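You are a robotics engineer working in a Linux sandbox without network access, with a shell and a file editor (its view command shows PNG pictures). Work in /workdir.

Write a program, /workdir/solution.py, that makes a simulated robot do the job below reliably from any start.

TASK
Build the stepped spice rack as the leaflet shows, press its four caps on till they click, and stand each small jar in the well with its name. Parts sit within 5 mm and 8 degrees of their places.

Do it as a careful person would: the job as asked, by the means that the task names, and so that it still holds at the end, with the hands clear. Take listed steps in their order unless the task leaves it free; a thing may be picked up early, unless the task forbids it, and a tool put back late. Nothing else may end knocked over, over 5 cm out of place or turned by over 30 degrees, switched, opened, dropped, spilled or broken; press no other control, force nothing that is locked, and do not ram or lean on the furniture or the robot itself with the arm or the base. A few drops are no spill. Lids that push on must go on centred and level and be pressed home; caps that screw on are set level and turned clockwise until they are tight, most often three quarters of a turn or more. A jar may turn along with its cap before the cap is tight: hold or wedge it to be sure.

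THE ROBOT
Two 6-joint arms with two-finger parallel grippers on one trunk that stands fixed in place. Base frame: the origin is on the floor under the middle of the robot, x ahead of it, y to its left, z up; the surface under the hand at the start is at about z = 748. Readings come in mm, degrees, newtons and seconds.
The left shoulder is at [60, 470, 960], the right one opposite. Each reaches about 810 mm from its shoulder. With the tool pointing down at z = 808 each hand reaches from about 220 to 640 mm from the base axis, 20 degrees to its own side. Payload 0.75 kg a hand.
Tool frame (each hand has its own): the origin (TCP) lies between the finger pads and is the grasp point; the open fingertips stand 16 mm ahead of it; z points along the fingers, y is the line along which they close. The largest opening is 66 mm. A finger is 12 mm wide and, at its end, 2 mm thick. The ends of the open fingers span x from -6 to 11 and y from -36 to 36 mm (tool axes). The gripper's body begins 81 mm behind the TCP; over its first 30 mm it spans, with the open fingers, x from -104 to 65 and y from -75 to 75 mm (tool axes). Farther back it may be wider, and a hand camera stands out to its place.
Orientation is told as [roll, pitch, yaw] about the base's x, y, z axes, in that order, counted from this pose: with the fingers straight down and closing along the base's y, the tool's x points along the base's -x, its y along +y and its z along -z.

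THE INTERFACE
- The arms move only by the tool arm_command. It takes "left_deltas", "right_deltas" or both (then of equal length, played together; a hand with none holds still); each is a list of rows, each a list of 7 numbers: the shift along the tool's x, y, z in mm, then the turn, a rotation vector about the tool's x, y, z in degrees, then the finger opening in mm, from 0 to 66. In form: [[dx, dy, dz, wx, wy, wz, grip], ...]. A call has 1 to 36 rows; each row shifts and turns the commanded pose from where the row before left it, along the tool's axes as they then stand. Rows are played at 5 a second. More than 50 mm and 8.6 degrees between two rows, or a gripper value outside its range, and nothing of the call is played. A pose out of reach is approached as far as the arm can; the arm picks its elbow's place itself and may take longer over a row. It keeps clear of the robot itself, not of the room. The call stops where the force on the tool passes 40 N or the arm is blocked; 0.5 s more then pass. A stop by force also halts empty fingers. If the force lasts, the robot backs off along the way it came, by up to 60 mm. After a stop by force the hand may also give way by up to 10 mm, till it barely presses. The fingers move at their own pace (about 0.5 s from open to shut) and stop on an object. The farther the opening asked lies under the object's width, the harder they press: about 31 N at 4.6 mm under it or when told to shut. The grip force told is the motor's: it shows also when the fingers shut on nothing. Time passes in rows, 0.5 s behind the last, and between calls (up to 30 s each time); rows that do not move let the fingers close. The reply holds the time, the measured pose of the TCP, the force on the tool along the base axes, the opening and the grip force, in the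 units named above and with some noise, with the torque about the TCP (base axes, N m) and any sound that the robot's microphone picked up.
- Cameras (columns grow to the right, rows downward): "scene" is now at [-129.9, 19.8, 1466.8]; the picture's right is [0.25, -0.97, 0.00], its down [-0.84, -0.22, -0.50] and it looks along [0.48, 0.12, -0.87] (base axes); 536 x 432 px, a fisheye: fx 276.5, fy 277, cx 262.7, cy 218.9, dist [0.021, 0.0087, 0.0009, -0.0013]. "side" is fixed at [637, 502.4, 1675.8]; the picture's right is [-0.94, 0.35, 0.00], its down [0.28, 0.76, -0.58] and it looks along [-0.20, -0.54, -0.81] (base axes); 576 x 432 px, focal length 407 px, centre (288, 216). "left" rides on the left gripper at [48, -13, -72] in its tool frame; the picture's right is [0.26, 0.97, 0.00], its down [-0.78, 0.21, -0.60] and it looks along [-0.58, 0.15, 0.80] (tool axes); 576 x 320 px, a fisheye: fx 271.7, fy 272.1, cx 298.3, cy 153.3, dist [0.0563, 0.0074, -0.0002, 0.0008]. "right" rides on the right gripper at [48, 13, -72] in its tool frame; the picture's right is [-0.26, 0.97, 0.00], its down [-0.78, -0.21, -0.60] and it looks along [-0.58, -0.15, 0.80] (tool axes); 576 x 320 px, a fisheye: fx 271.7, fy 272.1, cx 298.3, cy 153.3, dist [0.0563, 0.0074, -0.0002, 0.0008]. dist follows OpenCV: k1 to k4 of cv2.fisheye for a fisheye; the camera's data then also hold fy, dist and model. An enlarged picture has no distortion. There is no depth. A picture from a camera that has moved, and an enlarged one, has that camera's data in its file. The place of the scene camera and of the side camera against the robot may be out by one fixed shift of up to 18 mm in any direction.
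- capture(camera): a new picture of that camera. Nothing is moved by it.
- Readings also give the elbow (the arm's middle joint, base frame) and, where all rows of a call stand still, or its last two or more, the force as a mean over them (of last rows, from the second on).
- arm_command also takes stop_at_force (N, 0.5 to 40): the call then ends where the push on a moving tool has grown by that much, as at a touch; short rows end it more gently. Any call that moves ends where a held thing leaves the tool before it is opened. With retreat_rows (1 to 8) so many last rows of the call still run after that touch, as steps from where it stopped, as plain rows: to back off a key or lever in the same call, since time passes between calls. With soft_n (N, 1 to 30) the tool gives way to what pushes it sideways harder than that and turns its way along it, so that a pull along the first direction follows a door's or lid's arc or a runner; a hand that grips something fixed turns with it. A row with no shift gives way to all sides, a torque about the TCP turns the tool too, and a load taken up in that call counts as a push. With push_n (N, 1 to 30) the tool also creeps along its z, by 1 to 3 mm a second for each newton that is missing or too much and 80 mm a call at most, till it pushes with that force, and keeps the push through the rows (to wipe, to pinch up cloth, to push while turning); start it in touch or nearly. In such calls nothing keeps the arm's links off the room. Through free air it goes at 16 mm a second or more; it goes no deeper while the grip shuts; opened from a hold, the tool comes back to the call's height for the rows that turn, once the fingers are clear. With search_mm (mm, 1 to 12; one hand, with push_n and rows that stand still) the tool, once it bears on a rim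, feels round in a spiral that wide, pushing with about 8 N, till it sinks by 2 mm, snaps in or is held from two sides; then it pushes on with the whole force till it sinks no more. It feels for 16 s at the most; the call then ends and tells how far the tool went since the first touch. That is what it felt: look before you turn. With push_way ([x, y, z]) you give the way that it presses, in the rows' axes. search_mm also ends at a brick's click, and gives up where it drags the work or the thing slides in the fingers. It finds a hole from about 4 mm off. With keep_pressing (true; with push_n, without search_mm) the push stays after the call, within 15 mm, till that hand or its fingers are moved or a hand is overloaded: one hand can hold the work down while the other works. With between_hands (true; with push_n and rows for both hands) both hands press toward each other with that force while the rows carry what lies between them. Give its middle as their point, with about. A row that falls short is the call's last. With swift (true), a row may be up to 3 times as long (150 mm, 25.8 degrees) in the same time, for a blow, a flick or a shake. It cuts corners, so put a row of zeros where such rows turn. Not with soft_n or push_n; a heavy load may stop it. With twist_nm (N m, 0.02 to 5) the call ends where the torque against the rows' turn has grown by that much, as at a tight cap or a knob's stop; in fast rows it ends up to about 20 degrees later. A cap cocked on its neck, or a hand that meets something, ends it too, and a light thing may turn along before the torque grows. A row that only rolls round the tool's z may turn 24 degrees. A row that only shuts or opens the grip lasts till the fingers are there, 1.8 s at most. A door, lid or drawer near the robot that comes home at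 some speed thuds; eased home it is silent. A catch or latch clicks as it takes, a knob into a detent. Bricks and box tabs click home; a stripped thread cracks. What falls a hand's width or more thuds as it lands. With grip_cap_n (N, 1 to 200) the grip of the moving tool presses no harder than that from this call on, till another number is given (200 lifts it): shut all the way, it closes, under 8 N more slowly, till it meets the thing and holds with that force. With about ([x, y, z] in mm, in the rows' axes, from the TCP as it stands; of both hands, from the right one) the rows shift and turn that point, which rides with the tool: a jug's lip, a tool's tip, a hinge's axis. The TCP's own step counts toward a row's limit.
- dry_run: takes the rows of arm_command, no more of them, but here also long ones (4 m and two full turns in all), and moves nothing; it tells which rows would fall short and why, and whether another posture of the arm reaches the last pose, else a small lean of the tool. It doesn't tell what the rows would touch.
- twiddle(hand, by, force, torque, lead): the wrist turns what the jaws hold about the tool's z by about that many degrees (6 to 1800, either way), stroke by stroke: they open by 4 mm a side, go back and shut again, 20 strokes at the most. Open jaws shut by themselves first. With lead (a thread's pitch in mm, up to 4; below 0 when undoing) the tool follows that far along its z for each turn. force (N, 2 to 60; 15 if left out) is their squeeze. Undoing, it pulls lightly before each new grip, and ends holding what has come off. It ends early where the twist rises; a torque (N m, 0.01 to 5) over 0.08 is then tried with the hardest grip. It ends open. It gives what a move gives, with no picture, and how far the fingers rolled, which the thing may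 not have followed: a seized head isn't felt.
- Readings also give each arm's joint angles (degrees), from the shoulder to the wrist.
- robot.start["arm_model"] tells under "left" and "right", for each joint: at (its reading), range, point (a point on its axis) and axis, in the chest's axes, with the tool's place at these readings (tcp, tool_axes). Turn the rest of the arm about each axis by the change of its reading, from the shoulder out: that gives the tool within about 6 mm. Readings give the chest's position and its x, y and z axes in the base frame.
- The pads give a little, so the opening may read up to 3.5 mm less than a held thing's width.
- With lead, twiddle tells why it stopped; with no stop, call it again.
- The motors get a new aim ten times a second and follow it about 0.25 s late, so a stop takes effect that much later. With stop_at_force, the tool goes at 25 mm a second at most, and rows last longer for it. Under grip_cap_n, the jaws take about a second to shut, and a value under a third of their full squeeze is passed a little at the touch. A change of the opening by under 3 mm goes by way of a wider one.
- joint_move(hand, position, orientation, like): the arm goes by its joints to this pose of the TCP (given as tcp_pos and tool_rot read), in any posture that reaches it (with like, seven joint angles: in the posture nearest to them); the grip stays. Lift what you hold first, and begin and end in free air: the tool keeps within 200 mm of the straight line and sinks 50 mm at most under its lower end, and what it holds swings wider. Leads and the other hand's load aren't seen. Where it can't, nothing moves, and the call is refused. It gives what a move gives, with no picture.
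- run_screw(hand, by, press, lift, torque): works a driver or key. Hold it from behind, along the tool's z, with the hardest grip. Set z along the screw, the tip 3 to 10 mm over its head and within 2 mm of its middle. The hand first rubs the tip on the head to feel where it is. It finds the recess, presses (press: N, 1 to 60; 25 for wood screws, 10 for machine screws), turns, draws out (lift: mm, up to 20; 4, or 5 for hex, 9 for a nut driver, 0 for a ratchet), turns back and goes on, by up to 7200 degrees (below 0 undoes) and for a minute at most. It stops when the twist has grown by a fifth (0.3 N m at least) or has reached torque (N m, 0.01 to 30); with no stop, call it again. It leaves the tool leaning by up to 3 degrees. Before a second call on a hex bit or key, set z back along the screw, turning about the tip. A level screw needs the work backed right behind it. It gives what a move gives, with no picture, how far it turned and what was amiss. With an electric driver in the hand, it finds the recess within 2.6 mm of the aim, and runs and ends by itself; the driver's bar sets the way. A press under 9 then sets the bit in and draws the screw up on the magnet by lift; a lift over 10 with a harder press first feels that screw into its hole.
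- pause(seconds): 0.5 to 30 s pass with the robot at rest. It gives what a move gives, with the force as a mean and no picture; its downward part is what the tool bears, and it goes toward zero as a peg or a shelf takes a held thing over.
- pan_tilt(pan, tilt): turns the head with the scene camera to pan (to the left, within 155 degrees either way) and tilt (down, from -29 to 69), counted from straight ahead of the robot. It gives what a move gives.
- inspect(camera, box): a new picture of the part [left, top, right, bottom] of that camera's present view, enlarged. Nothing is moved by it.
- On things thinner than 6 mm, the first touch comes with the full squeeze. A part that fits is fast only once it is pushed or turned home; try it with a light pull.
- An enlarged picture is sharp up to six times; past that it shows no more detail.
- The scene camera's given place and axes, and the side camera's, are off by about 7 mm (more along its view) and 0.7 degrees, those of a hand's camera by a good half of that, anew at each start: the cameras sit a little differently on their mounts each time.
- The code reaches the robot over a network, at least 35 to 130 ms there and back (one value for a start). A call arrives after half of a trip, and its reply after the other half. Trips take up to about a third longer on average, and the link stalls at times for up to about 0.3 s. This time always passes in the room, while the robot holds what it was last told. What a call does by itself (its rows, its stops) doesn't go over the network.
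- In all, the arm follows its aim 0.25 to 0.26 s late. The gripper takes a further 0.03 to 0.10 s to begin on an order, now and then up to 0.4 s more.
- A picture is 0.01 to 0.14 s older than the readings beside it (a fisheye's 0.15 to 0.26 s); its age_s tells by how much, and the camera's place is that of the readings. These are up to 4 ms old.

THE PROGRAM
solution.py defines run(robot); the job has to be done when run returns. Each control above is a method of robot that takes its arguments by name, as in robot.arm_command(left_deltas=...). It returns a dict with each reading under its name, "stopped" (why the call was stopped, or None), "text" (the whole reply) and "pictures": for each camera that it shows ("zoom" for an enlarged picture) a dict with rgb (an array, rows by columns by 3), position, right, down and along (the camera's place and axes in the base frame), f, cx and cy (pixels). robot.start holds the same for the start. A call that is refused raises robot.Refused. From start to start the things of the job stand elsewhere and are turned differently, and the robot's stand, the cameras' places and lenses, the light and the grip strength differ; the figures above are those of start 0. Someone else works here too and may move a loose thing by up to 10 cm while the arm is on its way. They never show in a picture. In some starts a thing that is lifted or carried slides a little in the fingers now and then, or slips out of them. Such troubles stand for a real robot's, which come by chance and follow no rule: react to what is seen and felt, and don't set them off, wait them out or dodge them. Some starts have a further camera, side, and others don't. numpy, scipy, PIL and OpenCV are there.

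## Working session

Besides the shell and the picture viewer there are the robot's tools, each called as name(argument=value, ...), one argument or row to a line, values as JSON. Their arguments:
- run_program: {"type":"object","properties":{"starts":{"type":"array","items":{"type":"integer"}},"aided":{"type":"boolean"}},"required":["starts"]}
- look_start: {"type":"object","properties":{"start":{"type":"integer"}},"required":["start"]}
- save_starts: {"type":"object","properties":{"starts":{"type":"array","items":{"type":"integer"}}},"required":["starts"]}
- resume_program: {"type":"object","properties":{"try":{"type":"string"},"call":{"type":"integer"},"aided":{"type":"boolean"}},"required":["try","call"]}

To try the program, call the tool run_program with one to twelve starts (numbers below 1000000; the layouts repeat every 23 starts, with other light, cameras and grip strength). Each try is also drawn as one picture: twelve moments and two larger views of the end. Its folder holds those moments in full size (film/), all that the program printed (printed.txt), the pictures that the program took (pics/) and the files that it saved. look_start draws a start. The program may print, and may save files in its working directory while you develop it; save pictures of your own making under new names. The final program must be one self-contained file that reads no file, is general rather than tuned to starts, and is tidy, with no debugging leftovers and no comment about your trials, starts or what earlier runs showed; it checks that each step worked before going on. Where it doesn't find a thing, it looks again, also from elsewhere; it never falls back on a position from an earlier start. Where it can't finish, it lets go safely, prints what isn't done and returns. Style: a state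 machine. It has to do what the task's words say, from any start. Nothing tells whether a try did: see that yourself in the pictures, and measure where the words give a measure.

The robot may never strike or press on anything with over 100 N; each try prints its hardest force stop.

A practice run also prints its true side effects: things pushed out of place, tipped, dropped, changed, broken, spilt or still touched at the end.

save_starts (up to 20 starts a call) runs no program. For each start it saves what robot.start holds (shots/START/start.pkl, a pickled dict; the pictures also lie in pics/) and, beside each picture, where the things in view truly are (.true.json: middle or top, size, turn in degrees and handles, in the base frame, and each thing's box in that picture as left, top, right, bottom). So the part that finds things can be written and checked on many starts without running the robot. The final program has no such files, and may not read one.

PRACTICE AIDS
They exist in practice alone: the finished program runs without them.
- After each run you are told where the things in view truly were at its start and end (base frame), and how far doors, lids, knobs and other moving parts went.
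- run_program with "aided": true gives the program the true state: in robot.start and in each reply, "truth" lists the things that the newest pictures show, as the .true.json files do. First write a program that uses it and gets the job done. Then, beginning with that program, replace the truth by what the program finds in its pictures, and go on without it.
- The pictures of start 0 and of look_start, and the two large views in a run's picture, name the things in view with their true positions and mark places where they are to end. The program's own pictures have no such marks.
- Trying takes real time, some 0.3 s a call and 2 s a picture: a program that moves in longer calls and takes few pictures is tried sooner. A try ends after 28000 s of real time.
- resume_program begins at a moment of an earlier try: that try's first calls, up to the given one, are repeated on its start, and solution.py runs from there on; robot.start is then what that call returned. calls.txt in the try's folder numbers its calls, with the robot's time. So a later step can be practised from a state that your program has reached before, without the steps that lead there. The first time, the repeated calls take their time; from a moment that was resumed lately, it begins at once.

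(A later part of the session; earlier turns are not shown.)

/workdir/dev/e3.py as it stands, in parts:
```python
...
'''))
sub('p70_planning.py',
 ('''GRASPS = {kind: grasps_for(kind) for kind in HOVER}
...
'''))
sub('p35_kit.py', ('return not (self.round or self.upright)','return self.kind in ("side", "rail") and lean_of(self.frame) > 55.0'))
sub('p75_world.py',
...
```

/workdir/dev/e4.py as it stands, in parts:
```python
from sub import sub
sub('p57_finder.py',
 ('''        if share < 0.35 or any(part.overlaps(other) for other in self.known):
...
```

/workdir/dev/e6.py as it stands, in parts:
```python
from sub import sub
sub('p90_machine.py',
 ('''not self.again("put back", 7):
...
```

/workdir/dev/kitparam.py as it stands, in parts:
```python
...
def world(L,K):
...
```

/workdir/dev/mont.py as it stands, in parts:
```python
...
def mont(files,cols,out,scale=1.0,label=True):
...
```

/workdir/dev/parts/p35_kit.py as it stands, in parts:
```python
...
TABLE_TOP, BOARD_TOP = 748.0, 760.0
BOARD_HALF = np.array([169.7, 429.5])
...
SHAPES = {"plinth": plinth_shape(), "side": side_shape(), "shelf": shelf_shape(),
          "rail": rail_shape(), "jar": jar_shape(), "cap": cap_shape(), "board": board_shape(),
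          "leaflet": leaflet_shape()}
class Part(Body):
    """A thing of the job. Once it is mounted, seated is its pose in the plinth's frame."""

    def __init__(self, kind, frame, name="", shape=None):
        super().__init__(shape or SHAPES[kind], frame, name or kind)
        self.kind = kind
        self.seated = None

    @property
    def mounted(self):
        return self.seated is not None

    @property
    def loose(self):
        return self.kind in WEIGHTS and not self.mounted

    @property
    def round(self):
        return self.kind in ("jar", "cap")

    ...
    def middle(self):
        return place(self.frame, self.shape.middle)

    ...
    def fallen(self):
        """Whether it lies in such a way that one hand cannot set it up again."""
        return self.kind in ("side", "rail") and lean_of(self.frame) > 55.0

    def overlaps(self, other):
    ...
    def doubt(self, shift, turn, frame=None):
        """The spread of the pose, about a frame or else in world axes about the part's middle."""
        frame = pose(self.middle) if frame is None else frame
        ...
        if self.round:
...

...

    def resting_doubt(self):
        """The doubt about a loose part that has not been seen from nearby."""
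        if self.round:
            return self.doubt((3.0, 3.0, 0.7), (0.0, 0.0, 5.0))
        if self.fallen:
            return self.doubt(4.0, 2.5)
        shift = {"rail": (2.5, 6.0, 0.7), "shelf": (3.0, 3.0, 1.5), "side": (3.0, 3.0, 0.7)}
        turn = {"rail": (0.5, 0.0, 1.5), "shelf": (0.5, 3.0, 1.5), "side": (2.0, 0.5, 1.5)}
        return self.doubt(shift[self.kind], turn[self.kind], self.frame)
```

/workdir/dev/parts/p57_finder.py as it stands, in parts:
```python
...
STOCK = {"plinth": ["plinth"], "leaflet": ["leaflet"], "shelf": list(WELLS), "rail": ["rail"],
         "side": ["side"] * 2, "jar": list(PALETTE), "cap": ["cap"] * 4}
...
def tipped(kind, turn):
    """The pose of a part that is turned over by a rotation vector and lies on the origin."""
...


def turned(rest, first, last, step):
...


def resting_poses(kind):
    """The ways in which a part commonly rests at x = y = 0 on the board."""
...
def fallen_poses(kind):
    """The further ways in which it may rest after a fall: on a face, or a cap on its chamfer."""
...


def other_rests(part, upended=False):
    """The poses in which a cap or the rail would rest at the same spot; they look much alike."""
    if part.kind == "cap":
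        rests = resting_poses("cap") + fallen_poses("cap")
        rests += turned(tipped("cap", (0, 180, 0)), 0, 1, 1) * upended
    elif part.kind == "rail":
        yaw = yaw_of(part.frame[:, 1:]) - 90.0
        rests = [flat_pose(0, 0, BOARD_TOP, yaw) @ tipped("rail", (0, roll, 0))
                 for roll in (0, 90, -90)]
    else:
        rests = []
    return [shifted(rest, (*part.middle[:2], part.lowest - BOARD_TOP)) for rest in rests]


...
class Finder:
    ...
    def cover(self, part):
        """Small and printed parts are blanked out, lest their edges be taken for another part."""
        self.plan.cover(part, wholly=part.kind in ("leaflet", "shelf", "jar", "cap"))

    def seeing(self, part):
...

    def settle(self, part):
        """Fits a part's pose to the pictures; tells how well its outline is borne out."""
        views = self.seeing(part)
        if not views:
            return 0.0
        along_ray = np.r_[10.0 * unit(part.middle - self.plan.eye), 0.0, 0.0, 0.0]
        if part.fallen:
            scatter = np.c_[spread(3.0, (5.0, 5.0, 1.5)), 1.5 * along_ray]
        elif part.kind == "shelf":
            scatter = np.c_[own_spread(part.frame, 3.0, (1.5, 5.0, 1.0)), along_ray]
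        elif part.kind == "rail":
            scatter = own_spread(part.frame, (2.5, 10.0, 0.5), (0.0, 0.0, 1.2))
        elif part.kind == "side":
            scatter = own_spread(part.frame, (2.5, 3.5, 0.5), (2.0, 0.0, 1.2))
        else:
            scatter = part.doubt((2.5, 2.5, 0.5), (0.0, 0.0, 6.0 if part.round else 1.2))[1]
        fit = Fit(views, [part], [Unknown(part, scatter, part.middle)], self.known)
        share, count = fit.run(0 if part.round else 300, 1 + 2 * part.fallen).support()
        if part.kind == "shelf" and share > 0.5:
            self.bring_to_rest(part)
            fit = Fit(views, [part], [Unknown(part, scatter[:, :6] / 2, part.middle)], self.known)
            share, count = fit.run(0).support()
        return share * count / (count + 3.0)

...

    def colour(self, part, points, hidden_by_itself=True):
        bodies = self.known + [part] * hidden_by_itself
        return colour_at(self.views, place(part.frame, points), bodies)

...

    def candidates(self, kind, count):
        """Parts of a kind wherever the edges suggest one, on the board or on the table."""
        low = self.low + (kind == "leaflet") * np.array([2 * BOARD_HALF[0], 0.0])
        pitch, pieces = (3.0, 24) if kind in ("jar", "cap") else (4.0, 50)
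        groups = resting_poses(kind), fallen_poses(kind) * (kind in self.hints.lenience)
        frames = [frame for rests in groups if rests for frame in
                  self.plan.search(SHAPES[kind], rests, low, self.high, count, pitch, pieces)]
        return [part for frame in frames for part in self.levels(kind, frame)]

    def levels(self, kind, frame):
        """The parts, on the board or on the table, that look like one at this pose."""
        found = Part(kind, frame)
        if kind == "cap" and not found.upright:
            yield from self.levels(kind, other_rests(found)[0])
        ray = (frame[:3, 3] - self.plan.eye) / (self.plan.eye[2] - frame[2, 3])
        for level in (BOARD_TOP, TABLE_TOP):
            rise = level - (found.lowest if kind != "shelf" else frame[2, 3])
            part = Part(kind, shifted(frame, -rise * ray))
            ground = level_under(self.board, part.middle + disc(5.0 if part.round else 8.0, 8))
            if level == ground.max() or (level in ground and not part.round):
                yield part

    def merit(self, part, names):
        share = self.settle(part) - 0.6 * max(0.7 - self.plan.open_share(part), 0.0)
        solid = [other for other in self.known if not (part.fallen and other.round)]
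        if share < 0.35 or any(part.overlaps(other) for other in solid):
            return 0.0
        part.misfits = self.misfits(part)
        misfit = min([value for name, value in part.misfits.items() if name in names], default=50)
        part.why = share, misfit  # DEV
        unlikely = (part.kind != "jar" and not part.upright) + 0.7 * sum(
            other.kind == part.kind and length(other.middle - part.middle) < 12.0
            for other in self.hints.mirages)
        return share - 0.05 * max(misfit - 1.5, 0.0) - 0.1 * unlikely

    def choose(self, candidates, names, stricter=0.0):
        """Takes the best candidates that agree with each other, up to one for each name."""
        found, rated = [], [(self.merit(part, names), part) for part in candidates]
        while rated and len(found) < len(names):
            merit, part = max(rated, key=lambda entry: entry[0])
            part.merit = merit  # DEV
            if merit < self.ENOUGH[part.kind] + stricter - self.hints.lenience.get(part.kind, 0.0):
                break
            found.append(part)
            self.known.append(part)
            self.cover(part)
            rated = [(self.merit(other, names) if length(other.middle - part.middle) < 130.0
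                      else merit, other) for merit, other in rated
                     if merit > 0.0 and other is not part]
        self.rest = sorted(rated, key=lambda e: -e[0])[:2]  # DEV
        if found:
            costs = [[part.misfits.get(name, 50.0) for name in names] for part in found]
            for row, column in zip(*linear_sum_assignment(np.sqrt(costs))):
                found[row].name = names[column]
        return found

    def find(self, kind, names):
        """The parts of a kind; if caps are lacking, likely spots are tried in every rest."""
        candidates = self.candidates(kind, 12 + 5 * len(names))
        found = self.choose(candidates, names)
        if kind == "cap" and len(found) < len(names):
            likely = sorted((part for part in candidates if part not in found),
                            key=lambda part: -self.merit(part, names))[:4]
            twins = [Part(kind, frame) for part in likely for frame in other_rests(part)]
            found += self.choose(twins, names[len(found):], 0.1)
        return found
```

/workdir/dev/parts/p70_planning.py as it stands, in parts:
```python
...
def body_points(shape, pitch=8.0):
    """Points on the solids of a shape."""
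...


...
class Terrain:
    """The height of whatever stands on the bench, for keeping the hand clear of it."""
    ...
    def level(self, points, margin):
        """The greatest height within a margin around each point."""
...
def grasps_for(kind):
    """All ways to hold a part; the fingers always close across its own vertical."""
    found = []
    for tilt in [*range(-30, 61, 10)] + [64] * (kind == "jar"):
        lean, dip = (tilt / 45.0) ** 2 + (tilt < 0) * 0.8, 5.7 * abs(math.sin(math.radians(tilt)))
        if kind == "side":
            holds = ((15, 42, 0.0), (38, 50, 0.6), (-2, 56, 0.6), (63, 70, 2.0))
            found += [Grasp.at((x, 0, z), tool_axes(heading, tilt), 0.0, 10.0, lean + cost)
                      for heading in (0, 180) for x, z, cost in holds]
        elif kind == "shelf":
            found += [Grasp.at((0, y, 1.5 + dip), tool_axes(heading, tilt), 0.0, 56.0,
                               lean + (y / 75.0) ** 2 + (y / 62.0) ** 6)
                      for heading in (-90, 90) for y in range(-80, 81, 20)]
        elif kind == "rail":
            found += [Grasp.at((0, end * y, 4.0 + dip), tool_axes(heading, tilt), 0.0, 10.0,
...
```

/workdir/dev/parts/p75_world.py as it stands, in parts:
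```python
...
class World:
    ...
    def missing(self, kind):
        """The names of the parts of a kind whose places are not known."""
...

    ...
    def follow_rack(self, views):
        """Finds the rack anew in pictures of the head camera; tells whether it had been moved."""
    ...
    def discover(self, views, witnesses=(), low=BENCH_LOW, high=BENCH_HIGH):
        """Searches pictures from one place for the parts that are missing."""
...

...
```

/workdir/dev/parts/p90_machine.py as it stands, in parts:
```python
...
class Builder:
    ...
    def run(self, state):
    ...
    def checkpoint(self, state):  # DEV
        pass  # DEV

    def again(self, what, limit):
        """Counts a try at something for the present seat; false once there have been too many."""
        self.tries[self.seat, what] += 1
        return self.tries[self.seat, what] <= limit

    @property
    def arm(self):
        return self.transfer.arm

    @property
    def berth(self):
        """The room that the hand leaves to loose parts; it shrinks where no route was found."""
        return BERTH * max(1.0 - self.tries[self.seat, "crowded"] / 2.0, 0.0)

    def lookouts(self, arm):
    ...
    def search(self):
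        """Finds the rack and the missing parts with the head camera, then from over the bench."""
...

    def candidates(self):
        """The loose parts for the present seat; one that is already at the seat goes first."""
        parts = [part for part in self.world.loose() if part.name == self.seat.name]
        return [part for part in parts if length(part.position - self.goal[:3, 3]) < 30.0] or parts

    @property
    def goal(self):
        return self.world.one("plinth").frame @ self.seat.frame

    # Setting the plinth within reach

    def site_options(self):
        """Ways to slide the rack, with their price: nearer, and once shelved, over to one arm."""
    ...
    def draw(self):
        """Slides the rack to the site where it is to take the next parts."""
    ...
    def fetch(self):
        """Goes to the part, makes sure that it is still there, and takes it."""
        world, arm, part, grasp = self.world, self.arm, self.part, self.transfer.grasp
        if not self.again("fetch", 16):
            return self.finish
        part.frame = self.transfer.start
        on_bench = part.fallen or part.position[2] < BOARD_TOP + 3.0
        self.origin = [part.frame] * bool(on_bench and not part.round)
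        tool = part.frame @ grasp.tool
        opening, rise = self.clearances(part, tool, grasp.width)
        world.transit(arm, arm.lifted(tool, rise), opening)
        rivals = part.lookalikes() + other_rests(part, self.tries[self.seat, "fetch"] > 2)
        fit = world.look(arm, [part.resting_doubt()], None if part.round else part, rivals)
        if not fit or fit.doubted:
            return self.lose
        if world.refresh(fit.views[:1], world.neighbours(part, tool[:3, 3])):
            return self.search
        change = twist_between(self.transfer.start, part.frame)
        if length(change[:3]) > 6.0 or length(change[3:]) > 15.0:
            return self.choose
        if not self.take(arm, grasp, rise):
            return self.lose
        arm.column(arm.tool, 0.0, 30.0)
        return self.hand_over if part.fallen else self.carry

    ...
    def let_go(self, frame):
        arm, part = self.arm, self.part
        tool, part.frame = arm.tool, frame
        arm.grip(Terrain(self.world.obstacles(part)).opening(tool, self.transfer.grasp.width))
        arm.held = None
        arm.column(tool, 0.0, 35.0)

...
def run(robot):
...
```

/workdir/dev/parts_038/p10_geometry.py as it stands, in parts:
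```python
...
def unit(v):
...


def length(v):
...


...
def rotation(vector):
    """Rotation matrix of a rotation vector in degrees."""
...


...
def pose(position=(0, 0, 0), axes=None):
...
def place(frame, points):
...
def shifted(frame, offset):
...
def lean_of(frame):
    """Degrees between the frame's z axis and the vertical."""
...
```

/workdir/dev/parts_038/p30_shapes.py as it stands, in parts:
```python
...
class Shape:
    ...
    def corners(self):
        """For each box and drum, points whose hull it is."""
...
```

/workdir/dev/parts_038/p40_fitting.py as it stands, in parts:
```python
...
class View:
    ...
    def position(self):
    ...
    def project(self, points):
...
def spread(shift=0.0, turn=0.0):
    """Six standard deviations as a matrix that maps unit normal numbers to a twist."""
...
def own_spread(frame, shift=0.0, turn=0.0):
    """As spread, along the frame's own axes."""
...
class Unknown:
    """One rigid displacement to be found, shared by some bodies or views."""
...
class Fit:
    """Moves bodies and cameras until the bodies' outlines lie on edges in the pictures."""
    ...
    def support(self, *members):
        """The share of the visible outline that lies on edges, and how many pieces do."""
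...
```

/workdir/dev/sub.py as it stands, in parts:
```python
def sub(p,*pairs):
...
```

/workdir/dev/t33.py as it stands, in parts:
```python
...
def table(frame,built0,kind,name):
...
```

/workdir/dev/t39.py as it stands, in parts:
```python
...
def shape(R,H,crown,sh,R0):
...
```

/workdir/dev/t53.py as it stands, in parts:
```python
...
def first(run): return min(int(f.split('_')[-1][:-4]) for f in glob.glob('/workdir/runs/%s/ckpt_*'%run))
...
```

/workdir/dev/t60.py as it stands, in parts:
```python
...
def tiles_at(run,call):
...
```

```bash
cd /workdir/dev; cat parts/p40_fitting.py | sed -n 75,291p; cat parts/p55_plan.py; cat drop.py; cat t60.py; cat stub.py
```

```text
        self.centre = self.members[0].position.copy() if centre is None else np.array(centre)
        self.twist = np.zeros(6)
        self.covariance = self.scatter @ self.scatter.T


class Fit:
    """Moves bodies and cameras until the bodies' outlines lie on edges in the pictures."""

    PITCH = 14.0
    NEAREST = 45.0
    EDGE_CONTRAST = 0.03
    EDGE_NOISE = 0.6

    def __init__(self, views, bodies, unknowns, screens=()):
        self.views, self.bodies, self.unknowns = views, bodies, unknowns
        self.screens = list(bodies) + list(screens)
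        self.origin = {m: m.frame for u in unknowns for m in u.members}
        stops = np.cumsum([0] + [u.scatter.shape[1] for u in unknowns])
        self.slots = [slice(a, b) for a, b in zip(stops, stops[1:])]
        self.state = np.zeros(stops[-1])
        self.covariance = np.eye(stops[-1])
        self.owner, self.matched = np.zeros(0, int), np.zeros(0, bool)
        self.random = np.random.default_rng(0)

    def apply(self, state):
        self.state = state
        for member, frame in self.origin.items():
            member.frame = frame
        for unknown, slot in zip(self.unknowns, self.slots):
            unknown.twist = unknown.scatter @ state[slot]
            for member in unknown.members:
                member.frame = nudged(member.frame, unknown.twist, unknown.centre)

    def probes(self, view):
        """Visible outline pieces: pixel, half length, normal, slope by state, and body."""
        points, halves, owner = [], [], []
        for index, body in enumerate(self.bodies):
            eye = place(inverse(body.frame), view.position)
            local, half = body.shape.outline(eye, view.focal[0], self.PITCH)
            points.append(place(body.frame, local))
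            halves.append(half @ body.frame[:3, :3].T)
            owner.append(np.full(len(local), index))
        points, halves, owner = np.vstack(points), np.vstack(halves), np.concatenate(owner)
        keep = view.inside(view.project(points))
        keep &= np.linalg.norm(points - view.position, axis=1) > self.NEAREST
        points, halves, owner = points[keep], halves[keep], owner[keep]
        ends = np.vstack([points - halves, points + halves])
        ends += 1.2 * unit(view.position - ends)
        keep = view.sees(ends, self.screens).reshape(2, -1).all(axis=0)
        points, halves, owner = points[keep], halves[keep], owner[keep]
        pixels = view.project(points)
        along = view.project(points + halves) - pixels
        normal = unit(along[:, ::-1] * (1.0, -1.0))
        gain = np.stack([((view.project(points + step) - pixels) * normal).sum(axis=1) * 100.0
                         for step in np.eye(3) * 0.01], axis=1)
        slope = np.zeros((len(points), len(self.state)))
        for unknown, slot in zip(self.unknowns, self.slots):
            share = np.array([b in unknown.members for b in self.bodies], float)[owner]
            share -= view in unknown.members
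            lever = np.radians(np.cross(points - unknown.centre - unknown.twist[:3], gain))
            slope[:, slot] = share[:, None] * (np.c_[gain, lever] @ unknown.scatter)
        keep = np.linalg.norm(along, axis=1) > 0.7
        return pixels[keep], along[keep], normal[keep], slope[keep], owner[keep]

    def measure(self, reach=None):
        """Edge strength across every visible piece of outline, up to reach pixels away."""
        found = [(view, *self.probes(view)) for view in self.views]
        slope = np.vstack([f[4] for f in found])
        self.owner = np.concatenate([f[5] for f in found])
        self.matched = np.zeros(len(slope), bool)
        if len(slope) < 6:
            return None, None
        if reach is None:
            reach = int(np.clip(2.8 * np.percentile(np.linalg.norm(slope, axis=1), 85), 6, 110))
        across = np.arange(-reach - 1.0, reach + 2.0)[None, None, :, None]
        lengthwise = np.linspace(-1.0, 1.0, 7)[None, :, None, None]
        strengths = []
        for view, pixels, along, normal, _, _ in found:
            if len(pixels):
                grid = (pixels[:, None, None] + lengthwise * along[:, None, None]
                        + across * normal[:, None, None])
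                profile = view.sample(view.tone, grid).mean(axis=1)
                window = np.ones((1, 7))
                level = np.sqrt(cv2.dilate(profile, window) * cv2.erode(profile, window))[:, 1:-1]
                step = np.sqrt((((profile[:, 2:] - profile[:, :-2]) / level / 2) ** 2).mean(axis=2))
                strengths.append(step * view.inside(grid[:, 3, 1:-1], 1.0))
        return slope, np.vstack(strengths)

    def peaks(self, strength):
        """Merit of each local maximum of edge strength (else zero) and its exact offset."""
        before, here, after = strength[:, :-2], strength[:, 1:-1], strength[:, 2:]
        sharp = here - 0.7 * cv2.blur(strength, (9, 1))[:, 1:-1]
        merit = np.where((here >= before) & (here > after) & (sharp > 0.002),
                         sharp / (np.abs(sharp) + self.EDGE_CONTRAST / 3), 0.0)
        shift = 0.5 * (before - after) / np.minimum(before - 2 * here + after, -1e-9)
        middle = (merit.shape[1] - 1) // 2
        return merit, np.arange(-middle, middle + 1) + np.clip(shift, -0.5, 0.5)

    def search(self, starts):
        """Wide search: many trial displacements, each drawn onto ever nearer edges."""
        slope, strength = self.measure()
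        if slope is None:
            return
        merit, offset = self.peaks(strength)
        rows, middle = np.arange(len(slope)), (merit.shape[1] - 1) // 2
        gap = np.arange(-middle, middle + 1)[:, None] - np.arange(-middle, middle + 1)
        trials = np.vstack([np.zeros((1, len(self.state))),
                            self.random.normal(0.0, 1.1, (starts, len(self.state))) - self.state])
        first = min(max(middle / 6.0, 1.5), 9.0)
        for width, survivors in zip(np.geomspace(first, 1.0, 5), (120, 60, 30, 12, 1)):
            bell = np.exp(-0.5 * (gap / width) ** 2)
            mass = merit**2 @ bell
            pull = (merit**2 * offset) @ bell / np.maximum(mass, 1e-9)
            value = mass / (0.35 + mass)
            for refine in range(4):
                moved = trials @ slope.T
                at = np.clip(np.rint(moved).astype(int) + middle, 0, 2 * middle)
                weight = value[rows, at] * (np.abs(moved) <= middle)
                score = weight.sum(axis=1) - 0.5 * ((trials + self.state) ** 2).sum(axis=1)
                keep = np.argsort(-score)[:survivors if refine == 3 else 200]
                trials, moved, at, weight = trials[keep], moved[keep], at[keep], weight[keep]
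                if refine < 3:
                    weight = weight / width**2
                    normal = np.einsum("tp,pi,pj->tij", weight, slope, slope, optimize=True)
                    push = (weight * (pull[rows, at] - moved)) @ slope - trials - self.state
                    normal += np.eye(len(self.state))
                    trials = trials + 1.5 * np.linalg.solve(normal, push[..., None])[..., 0]
        self.apply(self.state + trials[0])

    def polish(self, widths):
        """Weighted least squares on the nearest edges."""
        slope, strength = self.measure(6)
        if slope is None:
            return
        merit, offset = self.peaks(strength)
        rows, change = np.arange(len(slope)), np.zeros(len(self.state))
        for width in widths:
            miss = offset - (slope @ change)[:, None]
            worth = merit * np.exp(-0.5 * (miss / width) ** 2)
            best = worth.argmax(axis=1)
            miss, weight = miss[rows, best], worth[rows, best] / self.EDGE_NOISE**2
            normal = (slope.T * weight) @ slope + np.eye(len(change))
            change += np.linalg.solve(normal, slope.T @ (weight * miss) - self.state - change)
        self.matched = (np.abs(miss) < 1.2) & (merit[rows, best] > 0.3)
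        self.slope, self.covariance = slope, np.linalg.inv(normal)
        self.apply(self.state + change)

    def run(self, starts=1500, rounds=1):
        """Fits from the given poses, and again from random ones while the fit is poor."""
        best = None
        for number in range(rounds):
            if number:
                self.apply(self.random.normal(0.0, 0.8, len(self.state)))
            if starts:
                self.search(starts)
            self.polish((2.5, 2.0, 1.5, 1.2))
            if best is None or self.evidence() > best[0]:
                best = self.evidence(), self.state
            if self.support()[0] > 0.72:
                break
        self.apply(best[1])
        self.polish((1.2, 1.0, 0.9))
        for unknown, slot in zip(self.unknowns, self.slots):
            unknown.covariance = unknown.scatter @ self.covariance[slot, slot] @ unknown.scatter.T
        return self

    def drop(self, unknown):
        """Takes one displacement back."""
        state = self.state.copy()
        state[self.slots[self.unknowns.index(unknown)]] = 0.0
        self.apply(state)

    def support(self, *members):
        """The share of the visible outline that lies on edges, and how many pieces do."""
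        chosen = self.matched[np.array([body in members or not members
                                        for body in self.bodies])[self.owner]]
        return (float(chosen.mean()) if len(chosen) else 0.0), int(chosen.sum())

    def weakest(self, unknown):
        """The support among those pieces that tell most about the least supported displacement."""
        if not self.matched.any():
            return 0.0
        slope = self.slope[:, self.slots[self.unknowns.index(unknown)]]
        told, borne = slope.T @ slope, slope[self.matched].T @ slope[self.matched]
        prior = np.eye(len(told))
        return float(np.linalg.eigvals(np.linalg.solve(told + prior, borne + prior)).real.min())

    def bears_out(self, unknown):
        share, count = self.support(*unknown.members)
        return share > 0.5 and count >= 6 and self.weakest(unknown) > 0.2

    def merit(self, unknown):
        """Ranks rival poses of some bodies."""
        share, count = self.support(*unknown.members)
        return share * count / (count + 1.0) + 0.5 * self.weakest(unknown)

    def better_pose(self, unknown, frames):
        """The pose, fitted from one of these, that suits a body clearly better than its own."""
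        body = unknown.members[0]
        own, others = body.frame, [other for other in self.screens if other is not body]
        best = self.merit(unknown) + 0.1, None
        log("      own %.2f" % best[0], "%.2f %d w%.2f" % (*self.support(body), self.weakest(unknown)))
        for frame in frames:
            body.frame = frame
            rival = Unknown(body, unknown.scatter, unknown.centre)
            fit = Fit(self.views, [body], [rival], others).run(200)
            log("      rival %.2f" % fit.merit(rival), "%.2f %d w%.2f" % (*fit.support(), fit.weakest(rival)), twist_between(own, body.frame).round(1).tolist()) if fit.merit(rival) > best[0] - 0.2 else 0  # DEV
            if fit.merit(rival) > best[0]:
                best = fit.merit(rival), body.frame
        body.frame = own
        return best[1]

    def evidence(self):
        """Ranks rival fits of the same pictures."""
        return self.matched.sum() - 0.5 * len(self.matched) - 0.2 * self.state @ self.state


# ----------------------------------------------------------------------------------------------
# Searching pictures for a shape that may be anywhere
# ----------------------------------------------------------------------------------------------

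class Plan:
    """The edges in pictures taken from one place, redrawn as a map at the board's level."""

    STEP, TURNS, CELL = 1.5, 8, 60
    HIDDEN = 0.3

    def __init__(self, views, low, high):
        self.views, self.eye, self.low = views, views[0].position, np.array(low, float)
        xs, ys = (np.arange(a, b, self.STEP) for a, b in zip(low, high))
        grid = np.stack(np.broadcast_arrays(xs[:, None], ys, BOARD_TOP), axis=-1)
        slopes, best = np.zeros((2, len(xs), len(ys), 3), np.float32), np.full(grid.shape[:2], 3.0)
        for view in views:
            pixels = view.project(grid)
            inset = np.minimum(pixels, (view.width - 1, view.height - 1) - pixels).min(axis=2)
            tone, better = np.log(view.sample(view.tone, pixels)), inset > best
            for axis in (0, 1):
                slopes[axis][better] = cv2.Scharr(tone, -1, axis, 1 - axis, scale=1 / 32)[better]
            best = np.maximum(best, inset)
        power = [((slopes[0] * math.cos(a) + slopes[1] * math.sin(a)) ** 2).mean(axis=2)
                 for a in np.arange(self.TURNS) * math.pi / self.TURNS]
        self.edges = np.zeros((self.TURNS, len(xs), len(ys)), np.float32)
        for turn, edges in enumerate(self.edges):
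            clear = np.sqrt(np.maximum(power[turn] - power[turn - self.TURNS // 2], 0.0))
            clear = np.maximum(clear - 0.7 * cv2.blur(clear, (9, 9)), 0.0)
            edges[:] = cv2.dilate(clear / (clear + 0.015), np.ones((3, 3)))
        self.veil = np.where(best > 3.0, -np.inf, np.inf).astype(np.float32)
        for body, margin in views[0].screens:
            self.cover(body, margin)

    def spots(self, points):
        """Map cells on which the points fall, and by how much their height magnifies them."""
        scale = (self.eye[2] - BOARD_TOP) / np.maximum(self.eye[2] - points[:, 2:], 5.0)
        return (self.eye[:2] + (points[:, :2] - self.eye[:2]) * scale - self.low) / self.STEP, scale

    def cover(self, body, margin=1.5, wholly=False):
        """Notes below which height a known body hides things, or blanks its place out wholly."""
        for corners in body.shape.corners():
            points = place(body.frame, corners)
            hull = ConvexHull(points).equations
            (top, left), (bottom, right) = (np.clip(end(self.spots(points)[0], axis=0) + pad, 0,
                                                    self.veil.shape).astype(int)
                                            for end, pad in ((np.min, -3), (np.max, 4)))
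            cells = np.mgrid[top:bottom, left:right].transpose(1, 2, 0) * self.STEP + self.low
            rays = np.concatenate([cells, np.full_like(cells[..., :1], BOARD_TOP)], -1) - self.eye
            rate = rays @ hull[:, :3].T + 1e-9
            share = (margin - hull[:, :3] @ self.eye - hull[:, 3]) / rate
            enter = np.where(rate < 0.0, share, -np.inf).max(axis=2)
            hit = enter < np.where(rate > 0.0, share, np.inf).min(axis=2)
            veil = self.veil[top:bottom, left:right]
            height = np.inf if wholly else self.eye[2] + enter * rays[..., 2]
            veil[hit] = np.maximum(veil, height)[hit]

    def open_share(self, body):
        """How much of a body's outline is neither hidden nor blanked out."""
        points = self.outline(body.shape, body.frame, 60)[0]
        cells = np.rint(self.spots(points)[0]).astype(int)
        rows, columns = np.clip(cells, 0, np.array(self.veil.shape) - 1).T
        return float((self.veil[rows, columns] < points[:, 2] - 4.0).mean())

    def outline(self, shape, frame, pieces):
        """Middles and ends of the pieces of outline that face the camera."""
        eye = place(inverse(frame), self.eye)
        extent = length(np.subtract(*shape.bounds()))
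        points, halves = shape.outline(eye, length(eye), 3.0 * extent / pieces)
        seen = ~shape.blocks(eye, points, -0.25)
        return place(frame, points[seen]), place(frame, (points + halves)[seen])

    def scores(self, shape, frame, offsets, pieces):
        """The mean edge strength under the outline, for each pair of offsets of the frame."""
        points, ends = self.outline(shape, frame, pieces)
        spots, scale = self.spots(points)
        along = self.spots(ends)[0] - spots
        turn = np.rint(np.arctan2(along[:, 0], -along[:, 1]) * self.TURNS / math.pi).astype(int)
        rows, columns = (np.clip(np.rint(spots[:, [axis]] + scale * offsets[axis] / self.STEP), 0,
                                 self.veil.shape[axis] - 1).astype(int) for axis in (0, 1))
        cells = rows[:, :, None] * self.veil.shape[1] + columns[:, None, :]
        found = self.edges.take(cells + (turn % self.TURNS * self.veil.size)[:, None, None])
        found[self.veil.take(cells) > np.float32(points[:, 2, None, None] - 4.0)] = self.HIDDEN
        return found.mean(axis=0)

    def search(self, shape, rests, low, high, count, pitch=3.0, pieces=40):
        """The likeliest poses between low and high, of those that rests give at x = y = 0."""
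        ticks = [np.arange(a, b, pitch) for a, b in zip(low, high)]
        found = []
        for xs, ys in itertools.product(*(np.array_split(t, math.ceil(len(t) / self.CELL))
                                          for t in ticks)):
            middle = np.array([xs.mean(), ys.mean(), 0.0])
            offsets = xs - middle[0], ys - middle[1]
            scores = np.array([self.scores(shape, shifted(rest, middle), offsets, pieces)
                               for rest in rests])
            top = scores.max(axis=0)
            for i, j in zip(*np.nonzero(top >= cv2.dilate(top, np.ones((5, 5))))):
                found.append((top[i, j], rests[scores[:, i, j].argmax()], (xs[i], ys[j], 0.0)))
        found.sort(key=lambda entry: -entry[0])
        return [shifted(rest, offset) for _, rest, offset in found[:count]]
"""dev: lets go of each kind of part once on its way, to practise the recoveries"""
from exp import *
import random
random.seed(START)
TODO={k:random.randint(4,22) for k in ('side','shelf','rail','cap','jar')}
orig=Arm.play; ST=[None]
def stop(B,n): ST[0]=n; return bool(B.seat and B.seat.name=='sumac')
def play(self,aims):
    if self.held and self.held.kind in TODO and ST[0] in ('fetch','carry'):
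        k=self.held.kind; left=TODO[k]
        if len(aims)>=left or (ST[0]=='carry' and len(aims)>8):
            left=min(left,len(aims)-3 if len(aims)>8 else left)
            rows=self.rows(aims[:left]); self.opening=min(self.width+16,66); rows+=self.rows(aims[left:left+2] or [self.aim]*2)
            del TODO[k]; send({self:rows}); log('DROPPED',k,left,self.load[:3,3].round()); self.grip(0.0); raise Bumped('drop')
        TODO[k]-=len(aims)
    orig(self,aims)
Arm.play=play
from exp import *
from mont import mont
ims=[]
def tiles_at(run,call):
    B,name=replay(run,call); W=B.world; LOGFILE[0]=None
    R=CUR[0]; n=min(k for k in R.R if k>call and R.R[k][0]=='inspect'); CUR[1]=n-1
    for a in W.arms: a.q=a.parking
    return B,W.screened(W.head.tiles())
if __name__=='__main__':
  for s,c,p in ((113,197,(531,273,783)),(118,221,(393,126,787)),(116,58,(517,270,785)),(119,59,(475,242,785)),(121,161,(358,-34,826)),(115,414,(521,84,790)),(117,259,(316,-93,770)),(120,243,(518,194,790))):
    B,tiles=tiles_at('040_start%d'%s,c)
    v=min(tiles,key=lambda v:np.abs(v.project(np.array(p,float))-268).max())
    im=draw(v,[q for q in B.world.parts if q.round]); u,w=np.clip(v.project(np.array(p,float)).astype(int),170,366)
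    ims.append(im[w-170:w+170,u-170:u+170])
  mont(ims,4,'/workdir/v/a1.png')
import sys,os; sys.path.insert(0,'/workdir/dev')
os.environ['OMP_NUM_THREADS']='1'
from exp import go
def run(robot): go(robot)
```

```bash
cd /workdir/dev; rm -rf parts_040; cp -r parts parts_040; cat exp.py; cat sub.py; sed -n 1,102p parts/p10_geometry.py | grep -n "^def \|^[A-Z]" ; grep -n "def own_spread" -A8 parts/p*.py; grep -n "def spread" -A6 parts/p*.py; ls ../runs/040_start118 | grep -v "^fit" | head -80 | tr '\n' ' '
```

```text
"""dev helpers for experiments"""
from viz import *
import lib,time,os
START=int(os.getcwd().split('start')[-1]) if 'start' in os.getcwd() else 0
if 'start' in os.getcwd(): LOGFILE[0]=open('log.txt','w')
def truth(r):
    t=r.get('truth') or []; return t['things'] if isinstance(t,dict) else t
N=[0]
def shown(self,fit):
    N[0]+=1; cv2.imwrite('fit%03d.jpg'%N[0],np.hstack([np.pad(i,((0,(536 if len(fit.views)>1 else len(i))-len(i)),(0,0),(0,0))) for i in [draw(v,fit.bodies) for v in fit.views]]))
    f=lambda t:'('+' '.join('%.1f'%x for x in t).replace('-0.0','0').replace('0.0','0')+')'
    log('   look %d sup %.2f %d'%(N[0],*fit.support()),*['| cam '+f(u.twist) if isinstance(u.members[0],View) else '| %s %.2f %d w%.2f %s'%(u.members[0].name,*fit.support(*u.members),fit.weakest(u),f(u.twist)) for u in fit.unknowns if len(u.members)>1 or not isinstance(u.members[0],View)])
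World.shown=shown
def rel(A,B):
    D=inverse(A)@B; return np.r_[D[:3,3],rotation_vector(D[:3,:3])]
CUR=[None,0]
class Replay:
    '''offline robot: plays back the replies of a run (or only its pictures)'''
    Refused=KeyError
    def __init__(s,run):
        s.dir='/workdir/runs/'+run; s.R={}; s.start=None
        import glob
        ns=[int(l.split()[0]) for l in open(s.dir+'/calls.txt') if 'capture' in l or 'inspect' in l]
        ps=sorted(glob.glob(s.dir+'/pics/*.png'),key=lambda p:int(p.split('/')[-1].split('_')[0])); s.P=dict(zip(ns[::-1],ps[::-1]))
        try:
            o=open(s.dir+'/replies.pkl','rb')
            while True: n,k,kw,r=pickle.load(o); s.R[n]=k,r
        except (EOFError,FileNotFoundError): pass
    def __getattr__(s,k):
        import glob,json
        def f(**kw):
            n=CUR[1]; k0,r=s.R.get(n,(k,{'text':'','pictures':{}}))
            assert k0==k,(n,k0,k)
            for p in [s.P[n]] if n in s.P else []:
                c=p[:-4].split('_')[-1]
                if c not in r['pictures']:
                    j=json.load(open(p[:-4]+'.json')); r['pictures'][c]=j
                r['pictures'][c]['rgb']=cv2.imread(p)[:,:,::-1]
            return r
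        return f
def replay(run,call):
    import sys
    sys.modules['__main__'].Refused=KeyError; os.chdir('/workdir/v'); LOGFILE[0]=sys.stdout; attach(Replay(run)); World.PICTURE_DELAY=0
    return load('%s/ckpt_%d.pkl'%(run,call))
class Proxy:
    def __getattr__(s,k):
        if k.startswith('__'): raise AttributeError(k)
        v=getattr(CUR[0],k)
        if k in('start','Refused'): return v
        def f(*a,**kw):
            CUR[1]+=1; r=v(*a,**kw)
            if not isinstance(CUR[0],Replay):
                with open('replies.pkl','ab') as o: pickle.dump((CUR[1],k,kw,{**r,'pictures':{c:{a:b for a,b in p.items() if a!='rgb'} for c,p in r.get('pictures',{}).items()}}),o)
            if r.get('stopped'): log('   STOP',k,r['stopped'])
            for line in r['text'].split('\n'):
                if 'sound' in line.lower() or 'heard' in line.lower(): log('   TEXT',line[:200])
            return r
        return f
def attach(robot): CUR[0]=robot; return Proxy()
def save(X,tag,quiet=False): pickle.dump((X,CUR[1],N[0]),open('ckpt_%s.pkl'%tag,'wb'))
def load(path):
    X,CUR[1],N[0]=pickle.load(open('/workdir/runs/'+path,'rb'))
    for p in X[0].world.parts: p.shape=SHAPES[p.kind]
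    if not hasattr(X[0].world,"hints"): X[0].world.hints=Hints({},[])
    return X
def _gs(self):
    d=dict(self.__dict__); d.pop('tone',None); d.pop('reply',None); return d
def _ss(self,d):
    self.__dict__.update(d); self.tone=cv2.GaussianBlur(self.rgb.astype(np.float32)+24.0,(0,0),0.7)
View.__getstate__=_gs; View.__setstate__=_ss
T0=time.time()
def checkpoint(self,state):
    state=getattr(state,"func",state)
    t=self.world.arms[0].reply.get('time_s',0),self.world.arms[1].reply.get('time_s',0)
    if state.__name__ in ('choose','recover','search'):
        save((self,state.__name__),str(CUR[1]),quiet=True)
    log('[%s call %d t %.0f cpu %.0f real %.0f]'%(state.__name__,CUR[1],max(t),time.process_time(),time.time()-T0))
    if STOP[0] and STOP[0](self,state.__name__): raise SystemExit
STOP=[None]
Builder.checkpoint=checkpoint
def go(robot,ckpt=None,stop=None):
    robot=attach(robot); cv2.setNumThreads(1); STOP[0]=stop
    if ckpt:
        B,name=load(ckpt); B.tries.clear()
    else: B,name=Builder(robot),'survey'
    try: B.run(getattr(B,name))
    except SystemExit: pass
    except Exception:
        import traceback; log(traceback.format_exc()); print(traceback.format_exc()[-300:])
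def sub(p,*pairs):
    p='/workdir/dev/parts/'+p; s=open(p).read()
    for a,b in pairs:
        if isinstance(a,tuple):
            i=s.index(a[0]); a=s[i:s.index(a[1],i)] if a[1] else s[i:]
        assert s.count(a)==1,(p,a,s.count(a)); s=s.replace(a,b)
    open(p,'w').write(s)
19:UP = np.array([0.0, 0.0, 1.0])
20:FINGERS_DOWN = np.diag([-1.0, 1.0, -1.0])
23:LOGFILE = [None]  # DEV
26:def log(*words):  # DEV
31:def unit(v):
36:def length(v):
40:def wrap(degrees):
44:def rotation(vector):
49:def rotation_vector(matrix):
53:def pose(position=(0, 0, 0), axes=None):
61:def flat_pose(x, y, z, yaw):
65:def inverse(frame):
69:def place(frame, points):
73:def shifted(frame, offset):
77:def nudged(frame, twist, centre=None):
84:def twist_between(start, end):
89:def yaw_of(frame):
93:def lean_of(frame):
98:def tool_axes(heading, tilt=0.0):
parts/p40_fitting.py:64:def own_spread(frame, shift=0.0, turn=0.0):
parts/p40_fitting.py-65-    """As spread, along the frame's own axes."""
parts/p40_fitting.py-66-    return np.kron(np.eye(2), frame[:3, :3]) @ spread(shift, turn)
parts/p40_fitting.py-67-
parts/p40_fitting.py-68-
parts/p40_fitting.py-69-class Unknown:
parts/p40_fitting.py-70-    """One rigid displacement to be found, shared by some bodies or views."""
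parts/p40_fitting.py-71-
parts/p40_fitting.py-72-    def __init__(self, members, scatter, centre=None):
parts/p40_fitting.py:59:def spread(shift=0.0, turn=0.0):
parts/p40_fitting.py-60-    """Six standard deviations as a matrix that maps unit normal numbers to a twist."""
parts/p40_fitting.py-61-    return np.diag(np.r_[np.broadcast_to(shift, 3), np.broadcast_to(turn, 3)].astype(float))
parts/p40_fitting.py-62-
parts/p40_fitting.py-63-
parts/p40_fitting.py-64-def own_spread(frame, shift=0.0, turn=0.0):
parts/p40_fitting.py-65-    """As spread, along the frame's own axes."""
calls.txt ckpt_100.pkl ckpt_123.pkl ckpt_146.pkl ckpt_162.pkl ckpt_172.pkl ckpt_175.pkl ckpt_221.pkl ckpt_265.pkl ckpt_312.pkl ckpt_359.pkl ckpt_406.pkl ckpt_454.pkl ckpt_48.pkl ckpt_501.pkl ckpt_549.pkl ckpt_58.pkl ckpt_596.pkl ckpt_61.pkl ckpt_643.pkl ckpt_72.pkl film film.png log.txt pics printed.txt replies.pkl solution.py 
```

```bash
cd /workdir/dev; cat > e1.py <<'EOF'
from sub import sub
sub('p57_finder.py',
('''        self.plan.cover(part, wholly=part.kind in ("leaflet", "shelf", "jar", "cap"))
''','''        printed = part.kind == "leaflet" or (part.kind == "shelf" and not self.hints.lenience)
        self.plan.cover(part, wholly=printed or part.round)
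'''),
(('''    def settle(self, part):''','''    def colour(self, part'''),
'''    def scatter(self, part):
        """How far a part may be from where the search has put it."""
        ray = unit(part.middle - self.plan.eye)
        along_ray = np.r_[10.0 * ray, 0.0, 0.0, 0.0]
        if part.perched and not part.round:
            sight = pose(axes=rotation(np.degrees(np.cross(ray, UP))))
            return own_spread(sight, (4.0, 4.0, 15.0), (8.0, 8.0, 1.5))
        if part.fallen:
            return np.c_[spread(3.0, (5.0, 5.0, 1.5)), 1.5 * along_ray]
        if part.kind == "shelf":
            return np.c_[own_spread(part.frame, 3.0, (1.5, 5.0, 1.0)), along_ray]
        if part.kind == "rail":
            return own_spread(part.frame, (2.5, 10.0, 0.5), (0.0, 0.0, 1.2))
        if part.kind == "side":
            return own_spread(part.frame, (2.5, 3.5, 0.5), (2.0, 0.0, 1.2))
        return part.doubt((2.5, 2.5, 0.5), (0.0, 0.0, 6.0 if part.round else 1.2))[1]

    def settle(self, part):
        """Fits a part's pose to the pictures; tells how well its outline is borne out."""
        views, scatter = self.seeing(part), self.scatter(part)
        if not views:
            return 0.0
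        tumbled = part.fallen or (part.perched and not part.round)
        fit = Fit(views, [part], [Unknown(part, scatter, part.middle)], self.known)
        share, count = fit.run(0 if part.round else 300, 3 if tumbled else 1).support()
        if (part.kind == "shelf" or (tumbled and part.perched)) and share > 0.5:
            self.bring_to_rest(part)
            fit = Fit(views, [part], [Unknown(*part.resting_doubt(0.5))], self.known)
            share, count = fit.run(0).support()
        return share * count / (count + 3.0)

    def bring_to_rest(self, part):
        """Slides a part along the line of sight until it touches what it lies on."""
        ground = Terrain(self.known if part.perched else [self.board])
        ray = (part.middle - self.plan.eye) / (self.plan.eye[2] - part.middle[2])
        for _ in range(3):
            points = place(part.frame, body_points(part.shape, 7.0))
            gap = np.percentile(points[:, 2] - ground.level(points, 0.0), 1.0)
            part.frame = shifted(part.frame, 0.8 * gap * ray)

'''),
(('''    def candidates(self, kind, count):''','''    def levels(self'''),
'''    def search(self, kind, rests, low, high, count):
        pitch, pieces = (3.0, 24) if kind in ("jar", "cap") else (4.0, 50)
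        return rests and self.plan.search(SHAPES[kind], rests, low, high, count, pitch, pieces)

    def candidates(self, kind, count):
        """Parts of a kind wherever the edges suggest one; one that was lost may lie anyhow."""
        low = self.low + (kind == "leaflet") * np.array([2 * BOARD_HALF[0], 0.0])
        lost = kind in self.hints.lenience
        for rests in resting_poses(kind), fallen_poses(kind) * lost:
            for frame in self.search(kind, rests, low, self.high, count):
                yield from self.levels(kind, frame)
        if lost:
            yield from self.perches(kind, count // 2)

    def perches(self, kind, count):
        """Parts that may have fallen onto the rack or, if they are large, against anything."""
        rests, ground = resting_poses(kind) + fallen_poses(kind), Terrain(self.known)
        if kind in ("jar", "cap"):
            areas = [place(base.frame, np.vstack(base.shape.corners())) for base in self.known
                     if base.kind in ("plinth", "shelf")]
        else:
            areas = [np.c_[[self.low, self.high], [BOARD_TOP + 15.0] * 2]]
            rests += leaning_poses(kind)
        for area in areas:
            low, high = area.min(axis=0), area.max(axis=0)
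            raised = [shifted(rest, (high[2] - 3.0 - BOARD_TOP) * UP) for rest in rests]
            for frame in self.search(kind, raised, low[:2], high[:2], count):
                part = Part(kind, frame)
                part.perched = True
                if not part.round or abs(ground.level(part.middle, 0.0) - high[2]) < 3.0:
                    yield part

'''),
('''        candidates = self.candidates(kind, 12 + 5 * len(names))
''','''        candidates = list(self.candidates(kind, 12 + 5 * len(names)))
'''),
('''def other_rests(part''','''def leaning_poses(kind):
    """The ways in which a side may lean on something."""
    return [rest for roll in (-60, -30, 30, 60) if kind == "side"
            for rest in turned(tipped(kind, (roll, 0, 0)), 0, 360, 5)]


def other_rests(part'''),
('''        solid = [other for other in self.known if not (part.fallen and other.round)]
''','''        tumbled = part.fallen or (part.perched and not part.round)
        solid = [other for other in self.known if not (tumbled and other.round)]
'''),
('''        unlikely = (part.kind != "jar" and not part.upright) + 0.7 * sum(
            other.kind == part.kind and length(other.middle - part.middle) < 12.0
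            for other in self.hints.mirages)
''','''        unlikely = max(part.kind != "jar" and not part.upright, 1.2 * part.perched)
        unlikely += 0.7 * sum(other.kind == part.kind and length(other.middle - part.middle) < 12.0
                              for other in self.hints.mirages)
'''),
('''                     if merit > 0.0 and other is not part]
''','''                     if merit > 0.0 and other is not part and len(found) < len(names)]
'''),
)
sub('p57_finder.py',
('''        tumbled = part.fallen or (part.perched and not part.round)
        solid = [other for other in self.known if not (tumbled and other.round)]''','''        solid = [other for other in self.known if not (part.tumbled and other.round)]'''),
('''        tumbled = part.fallen or (part.perched and not part.round)
''',''),
('3 if tumbled else','3 if part.tumbled else'),
('(tumbled and part.perched)','(part.tumbled and part.perched)'),
('if part.perched and not part.round:','if part.tumbled and part.perched:'))
sub('p35_kit.py',
('''    """A thing of the job. Once it is mounted, seated is its pose in the plinth's frame."""
''','''    """A thing of the job.

    Once it is mounted, seated is its pose in the plinth's frame. It is perched if it has fallen
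    onto something other than the board or the table.
    """

    perched = False
'''),
('''        return self.kind in ("side", "rail") and lean_of(self.frame) > 55.0
''','''        across = {"side": 1, "rail": 0}.get(self.kind)
        return across is not None and (lean_of(self.frame) > 55.0
                                       or abs(self.frame[2, across]) > 0.28)

    @property
    def tumbled(self):
        """Whether it is a large part that lies as it fell."""
        return self.fallen or (self.perched and not self.round)
'''),
(('''    def resting_doubt(self):''',None),
'''    def resting_doubt(self, scale=1.0):
        """The doubt about a loose part that has not been seen from nearby."""
        if self.tumbled or self.perched:
            return self.doubt(4.0 * scale, (4.0 if self.perched else 2.5) * scale)
        if self.round:
            return self.doubt((3.0, 3.0, 0.7), (0.0, 0.0, 5.0))
        spreads = {"rail": ((2.5, 6.0, 0.7), (0.5, 0.0, 1.5)),
                   "shelf": ((3.0, 3.0, 1.5), (0.5, 3.0, 1.5)),
                   "side": ((3.0, 3.0, 0.7), (2.0, 0.5, 1.5))}
        return self.doubt(*scale * np.array(spreads[self.kind]), self.frame)


'''))
sub('p40_fitting.py',
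('''            if fit.merit(rival) > best[0]:
                best = fit.merit(rival), body.frame
''','''            merit = fit.merit(rival) * min(0.1 + fit.support()[1] / max(borne, 1), 1.0)
            if merit > best[0]:
                best = merit, body.frame
'''),
('''        best = self.merit(unknown) + 0.1, None
''','''        best, borne = (self.merit(unknown) + 0.1, None), self.support(body)[1]
'''))
sub('p70_planning.py',('(-2, 56, 0.6)','(-2, 56, 1.2)'))
sub('p90_machine.py',
(('''    def candidates(self):''','''    @property
    def goal'''),
'''    def candidates(self):
        """The loose parts for the present seat; one that lies on the rack goes first.

        A side that is lost may lie in the other's groove, so it has to be found first.
        """
        parts = [part for part in self.world.loose() if part.name == self.seat.name]
        if self.seat.kind == "side" and self.world.missing("side"):
            return []
        return ([part for part in parts if length(part.position - self.goal[:3, 3]) < 30.0]
                or [part for part in parts if part.perched] or parts)

'''),
('''        tool, part.frame = arm.tool, frame
''','''        tool, part.frame, part.perched = arm.tool, frame, False
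'''),
('''        on_bench = part.fallen or part.position[2] < BOARD_TOP + 3.0
        self.origin = [part.frame] * bool(on_bench and not part.round)
''','''        on_bench = part.fallen or part.position[2] < BOARD_TOP + 3.0
        self.origin = [part.frame] * bool(on_bench and not (part.round or part.perched))
'''))
EOF
python e1.py
git diff --no-index --stat parts_040 parts | tail -1
grep -n "scatter\[:, :6\]" parts/*.py
cat > t61.py <<'EOF'
from t60 import *
import sys,time
ims=[]
for s,c,p in ((118,221,(393,126,787)),(116,58,(517,270,785)),(119,59,(475,242,785)),(121,161,(358,-34,826)),(115,414,(521,84,790)),(117,259,(316,-93,770)),(120,243,(518,194,790)),(113,197,(531,273,783))):
    B,tiles=tiles_at('040_start%d'%s,c); W=B.world
    W.hints.lenience.clear(); W.hints.lenience[B.seat.kind]=0.0; W.hints.mirages.clear()
    W.follow_rack(tiles); old=list(W.parts); t=time.time(); miss={k:W.missing(k) for k in STOCK if W.missing(k)}
    W.discover(tiles); new=[q for q in W.parts if q not in old]
    print(s,miss,'%.0fs'%(time.time()-t),p,[(q.name,q.perched,q.middle.round().tolist(),round(lean_of(q.frame)),round(q.merit,2)) for q in new])
    p=new[0].middle if new else np.array(p,float)
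    v=min(tiles,key=lambda v:np.abs(v.project(p)-268).max())
    im=draw(v,new); u,w=np.clip(v.project(p).astype(int),170,366)
    ims.append(im[w-170:w+170,u-170:u+170])
mont(ims,4,'/workdir/v/a1.png')
EOF
cd /workdir/dev; time python t61.py
```

```text
118 {'shelf': ['light shelf']} 15s (393, 126, 787) [('light shelf', False, [384.0, 147.0, 786.0], 1, 0.96)]
116 {'side': ['side'], 'cap': ['cap']} 26s (517, 270, 785) [('side', True, [523.0, 211.0, 842.0], 0, 0.77)]
119 {'side': ['side']} 23s (475, 242, 785) [('side', True, [431.0, 209.0, 840.0], 0, 0.71)]
121 {'side': ['side']} 24s (358, -34, 826) [('side', True, [362.0, -25.0, 828.0], 22, 0.77)]
115 {'cap': ['cap']} 5s (521, 84, 790) [('cap', False, [524.0, 53.0, 819.0], 90, 0.62)]
117 {'cap': ['cap']} 5s (316, -93, 770) []
120 {'cap': ['cap']} 3s (518, 194, 790) [('cap', True, [468.0, 53.0, 788.0], 122, 0.56)]
113 {'shelf': ['light shelf']} 16s (531, 273, 783) []bash: git: command not found

real	2m6.029s
user	2m19.592s
sys	0m0.751s
```

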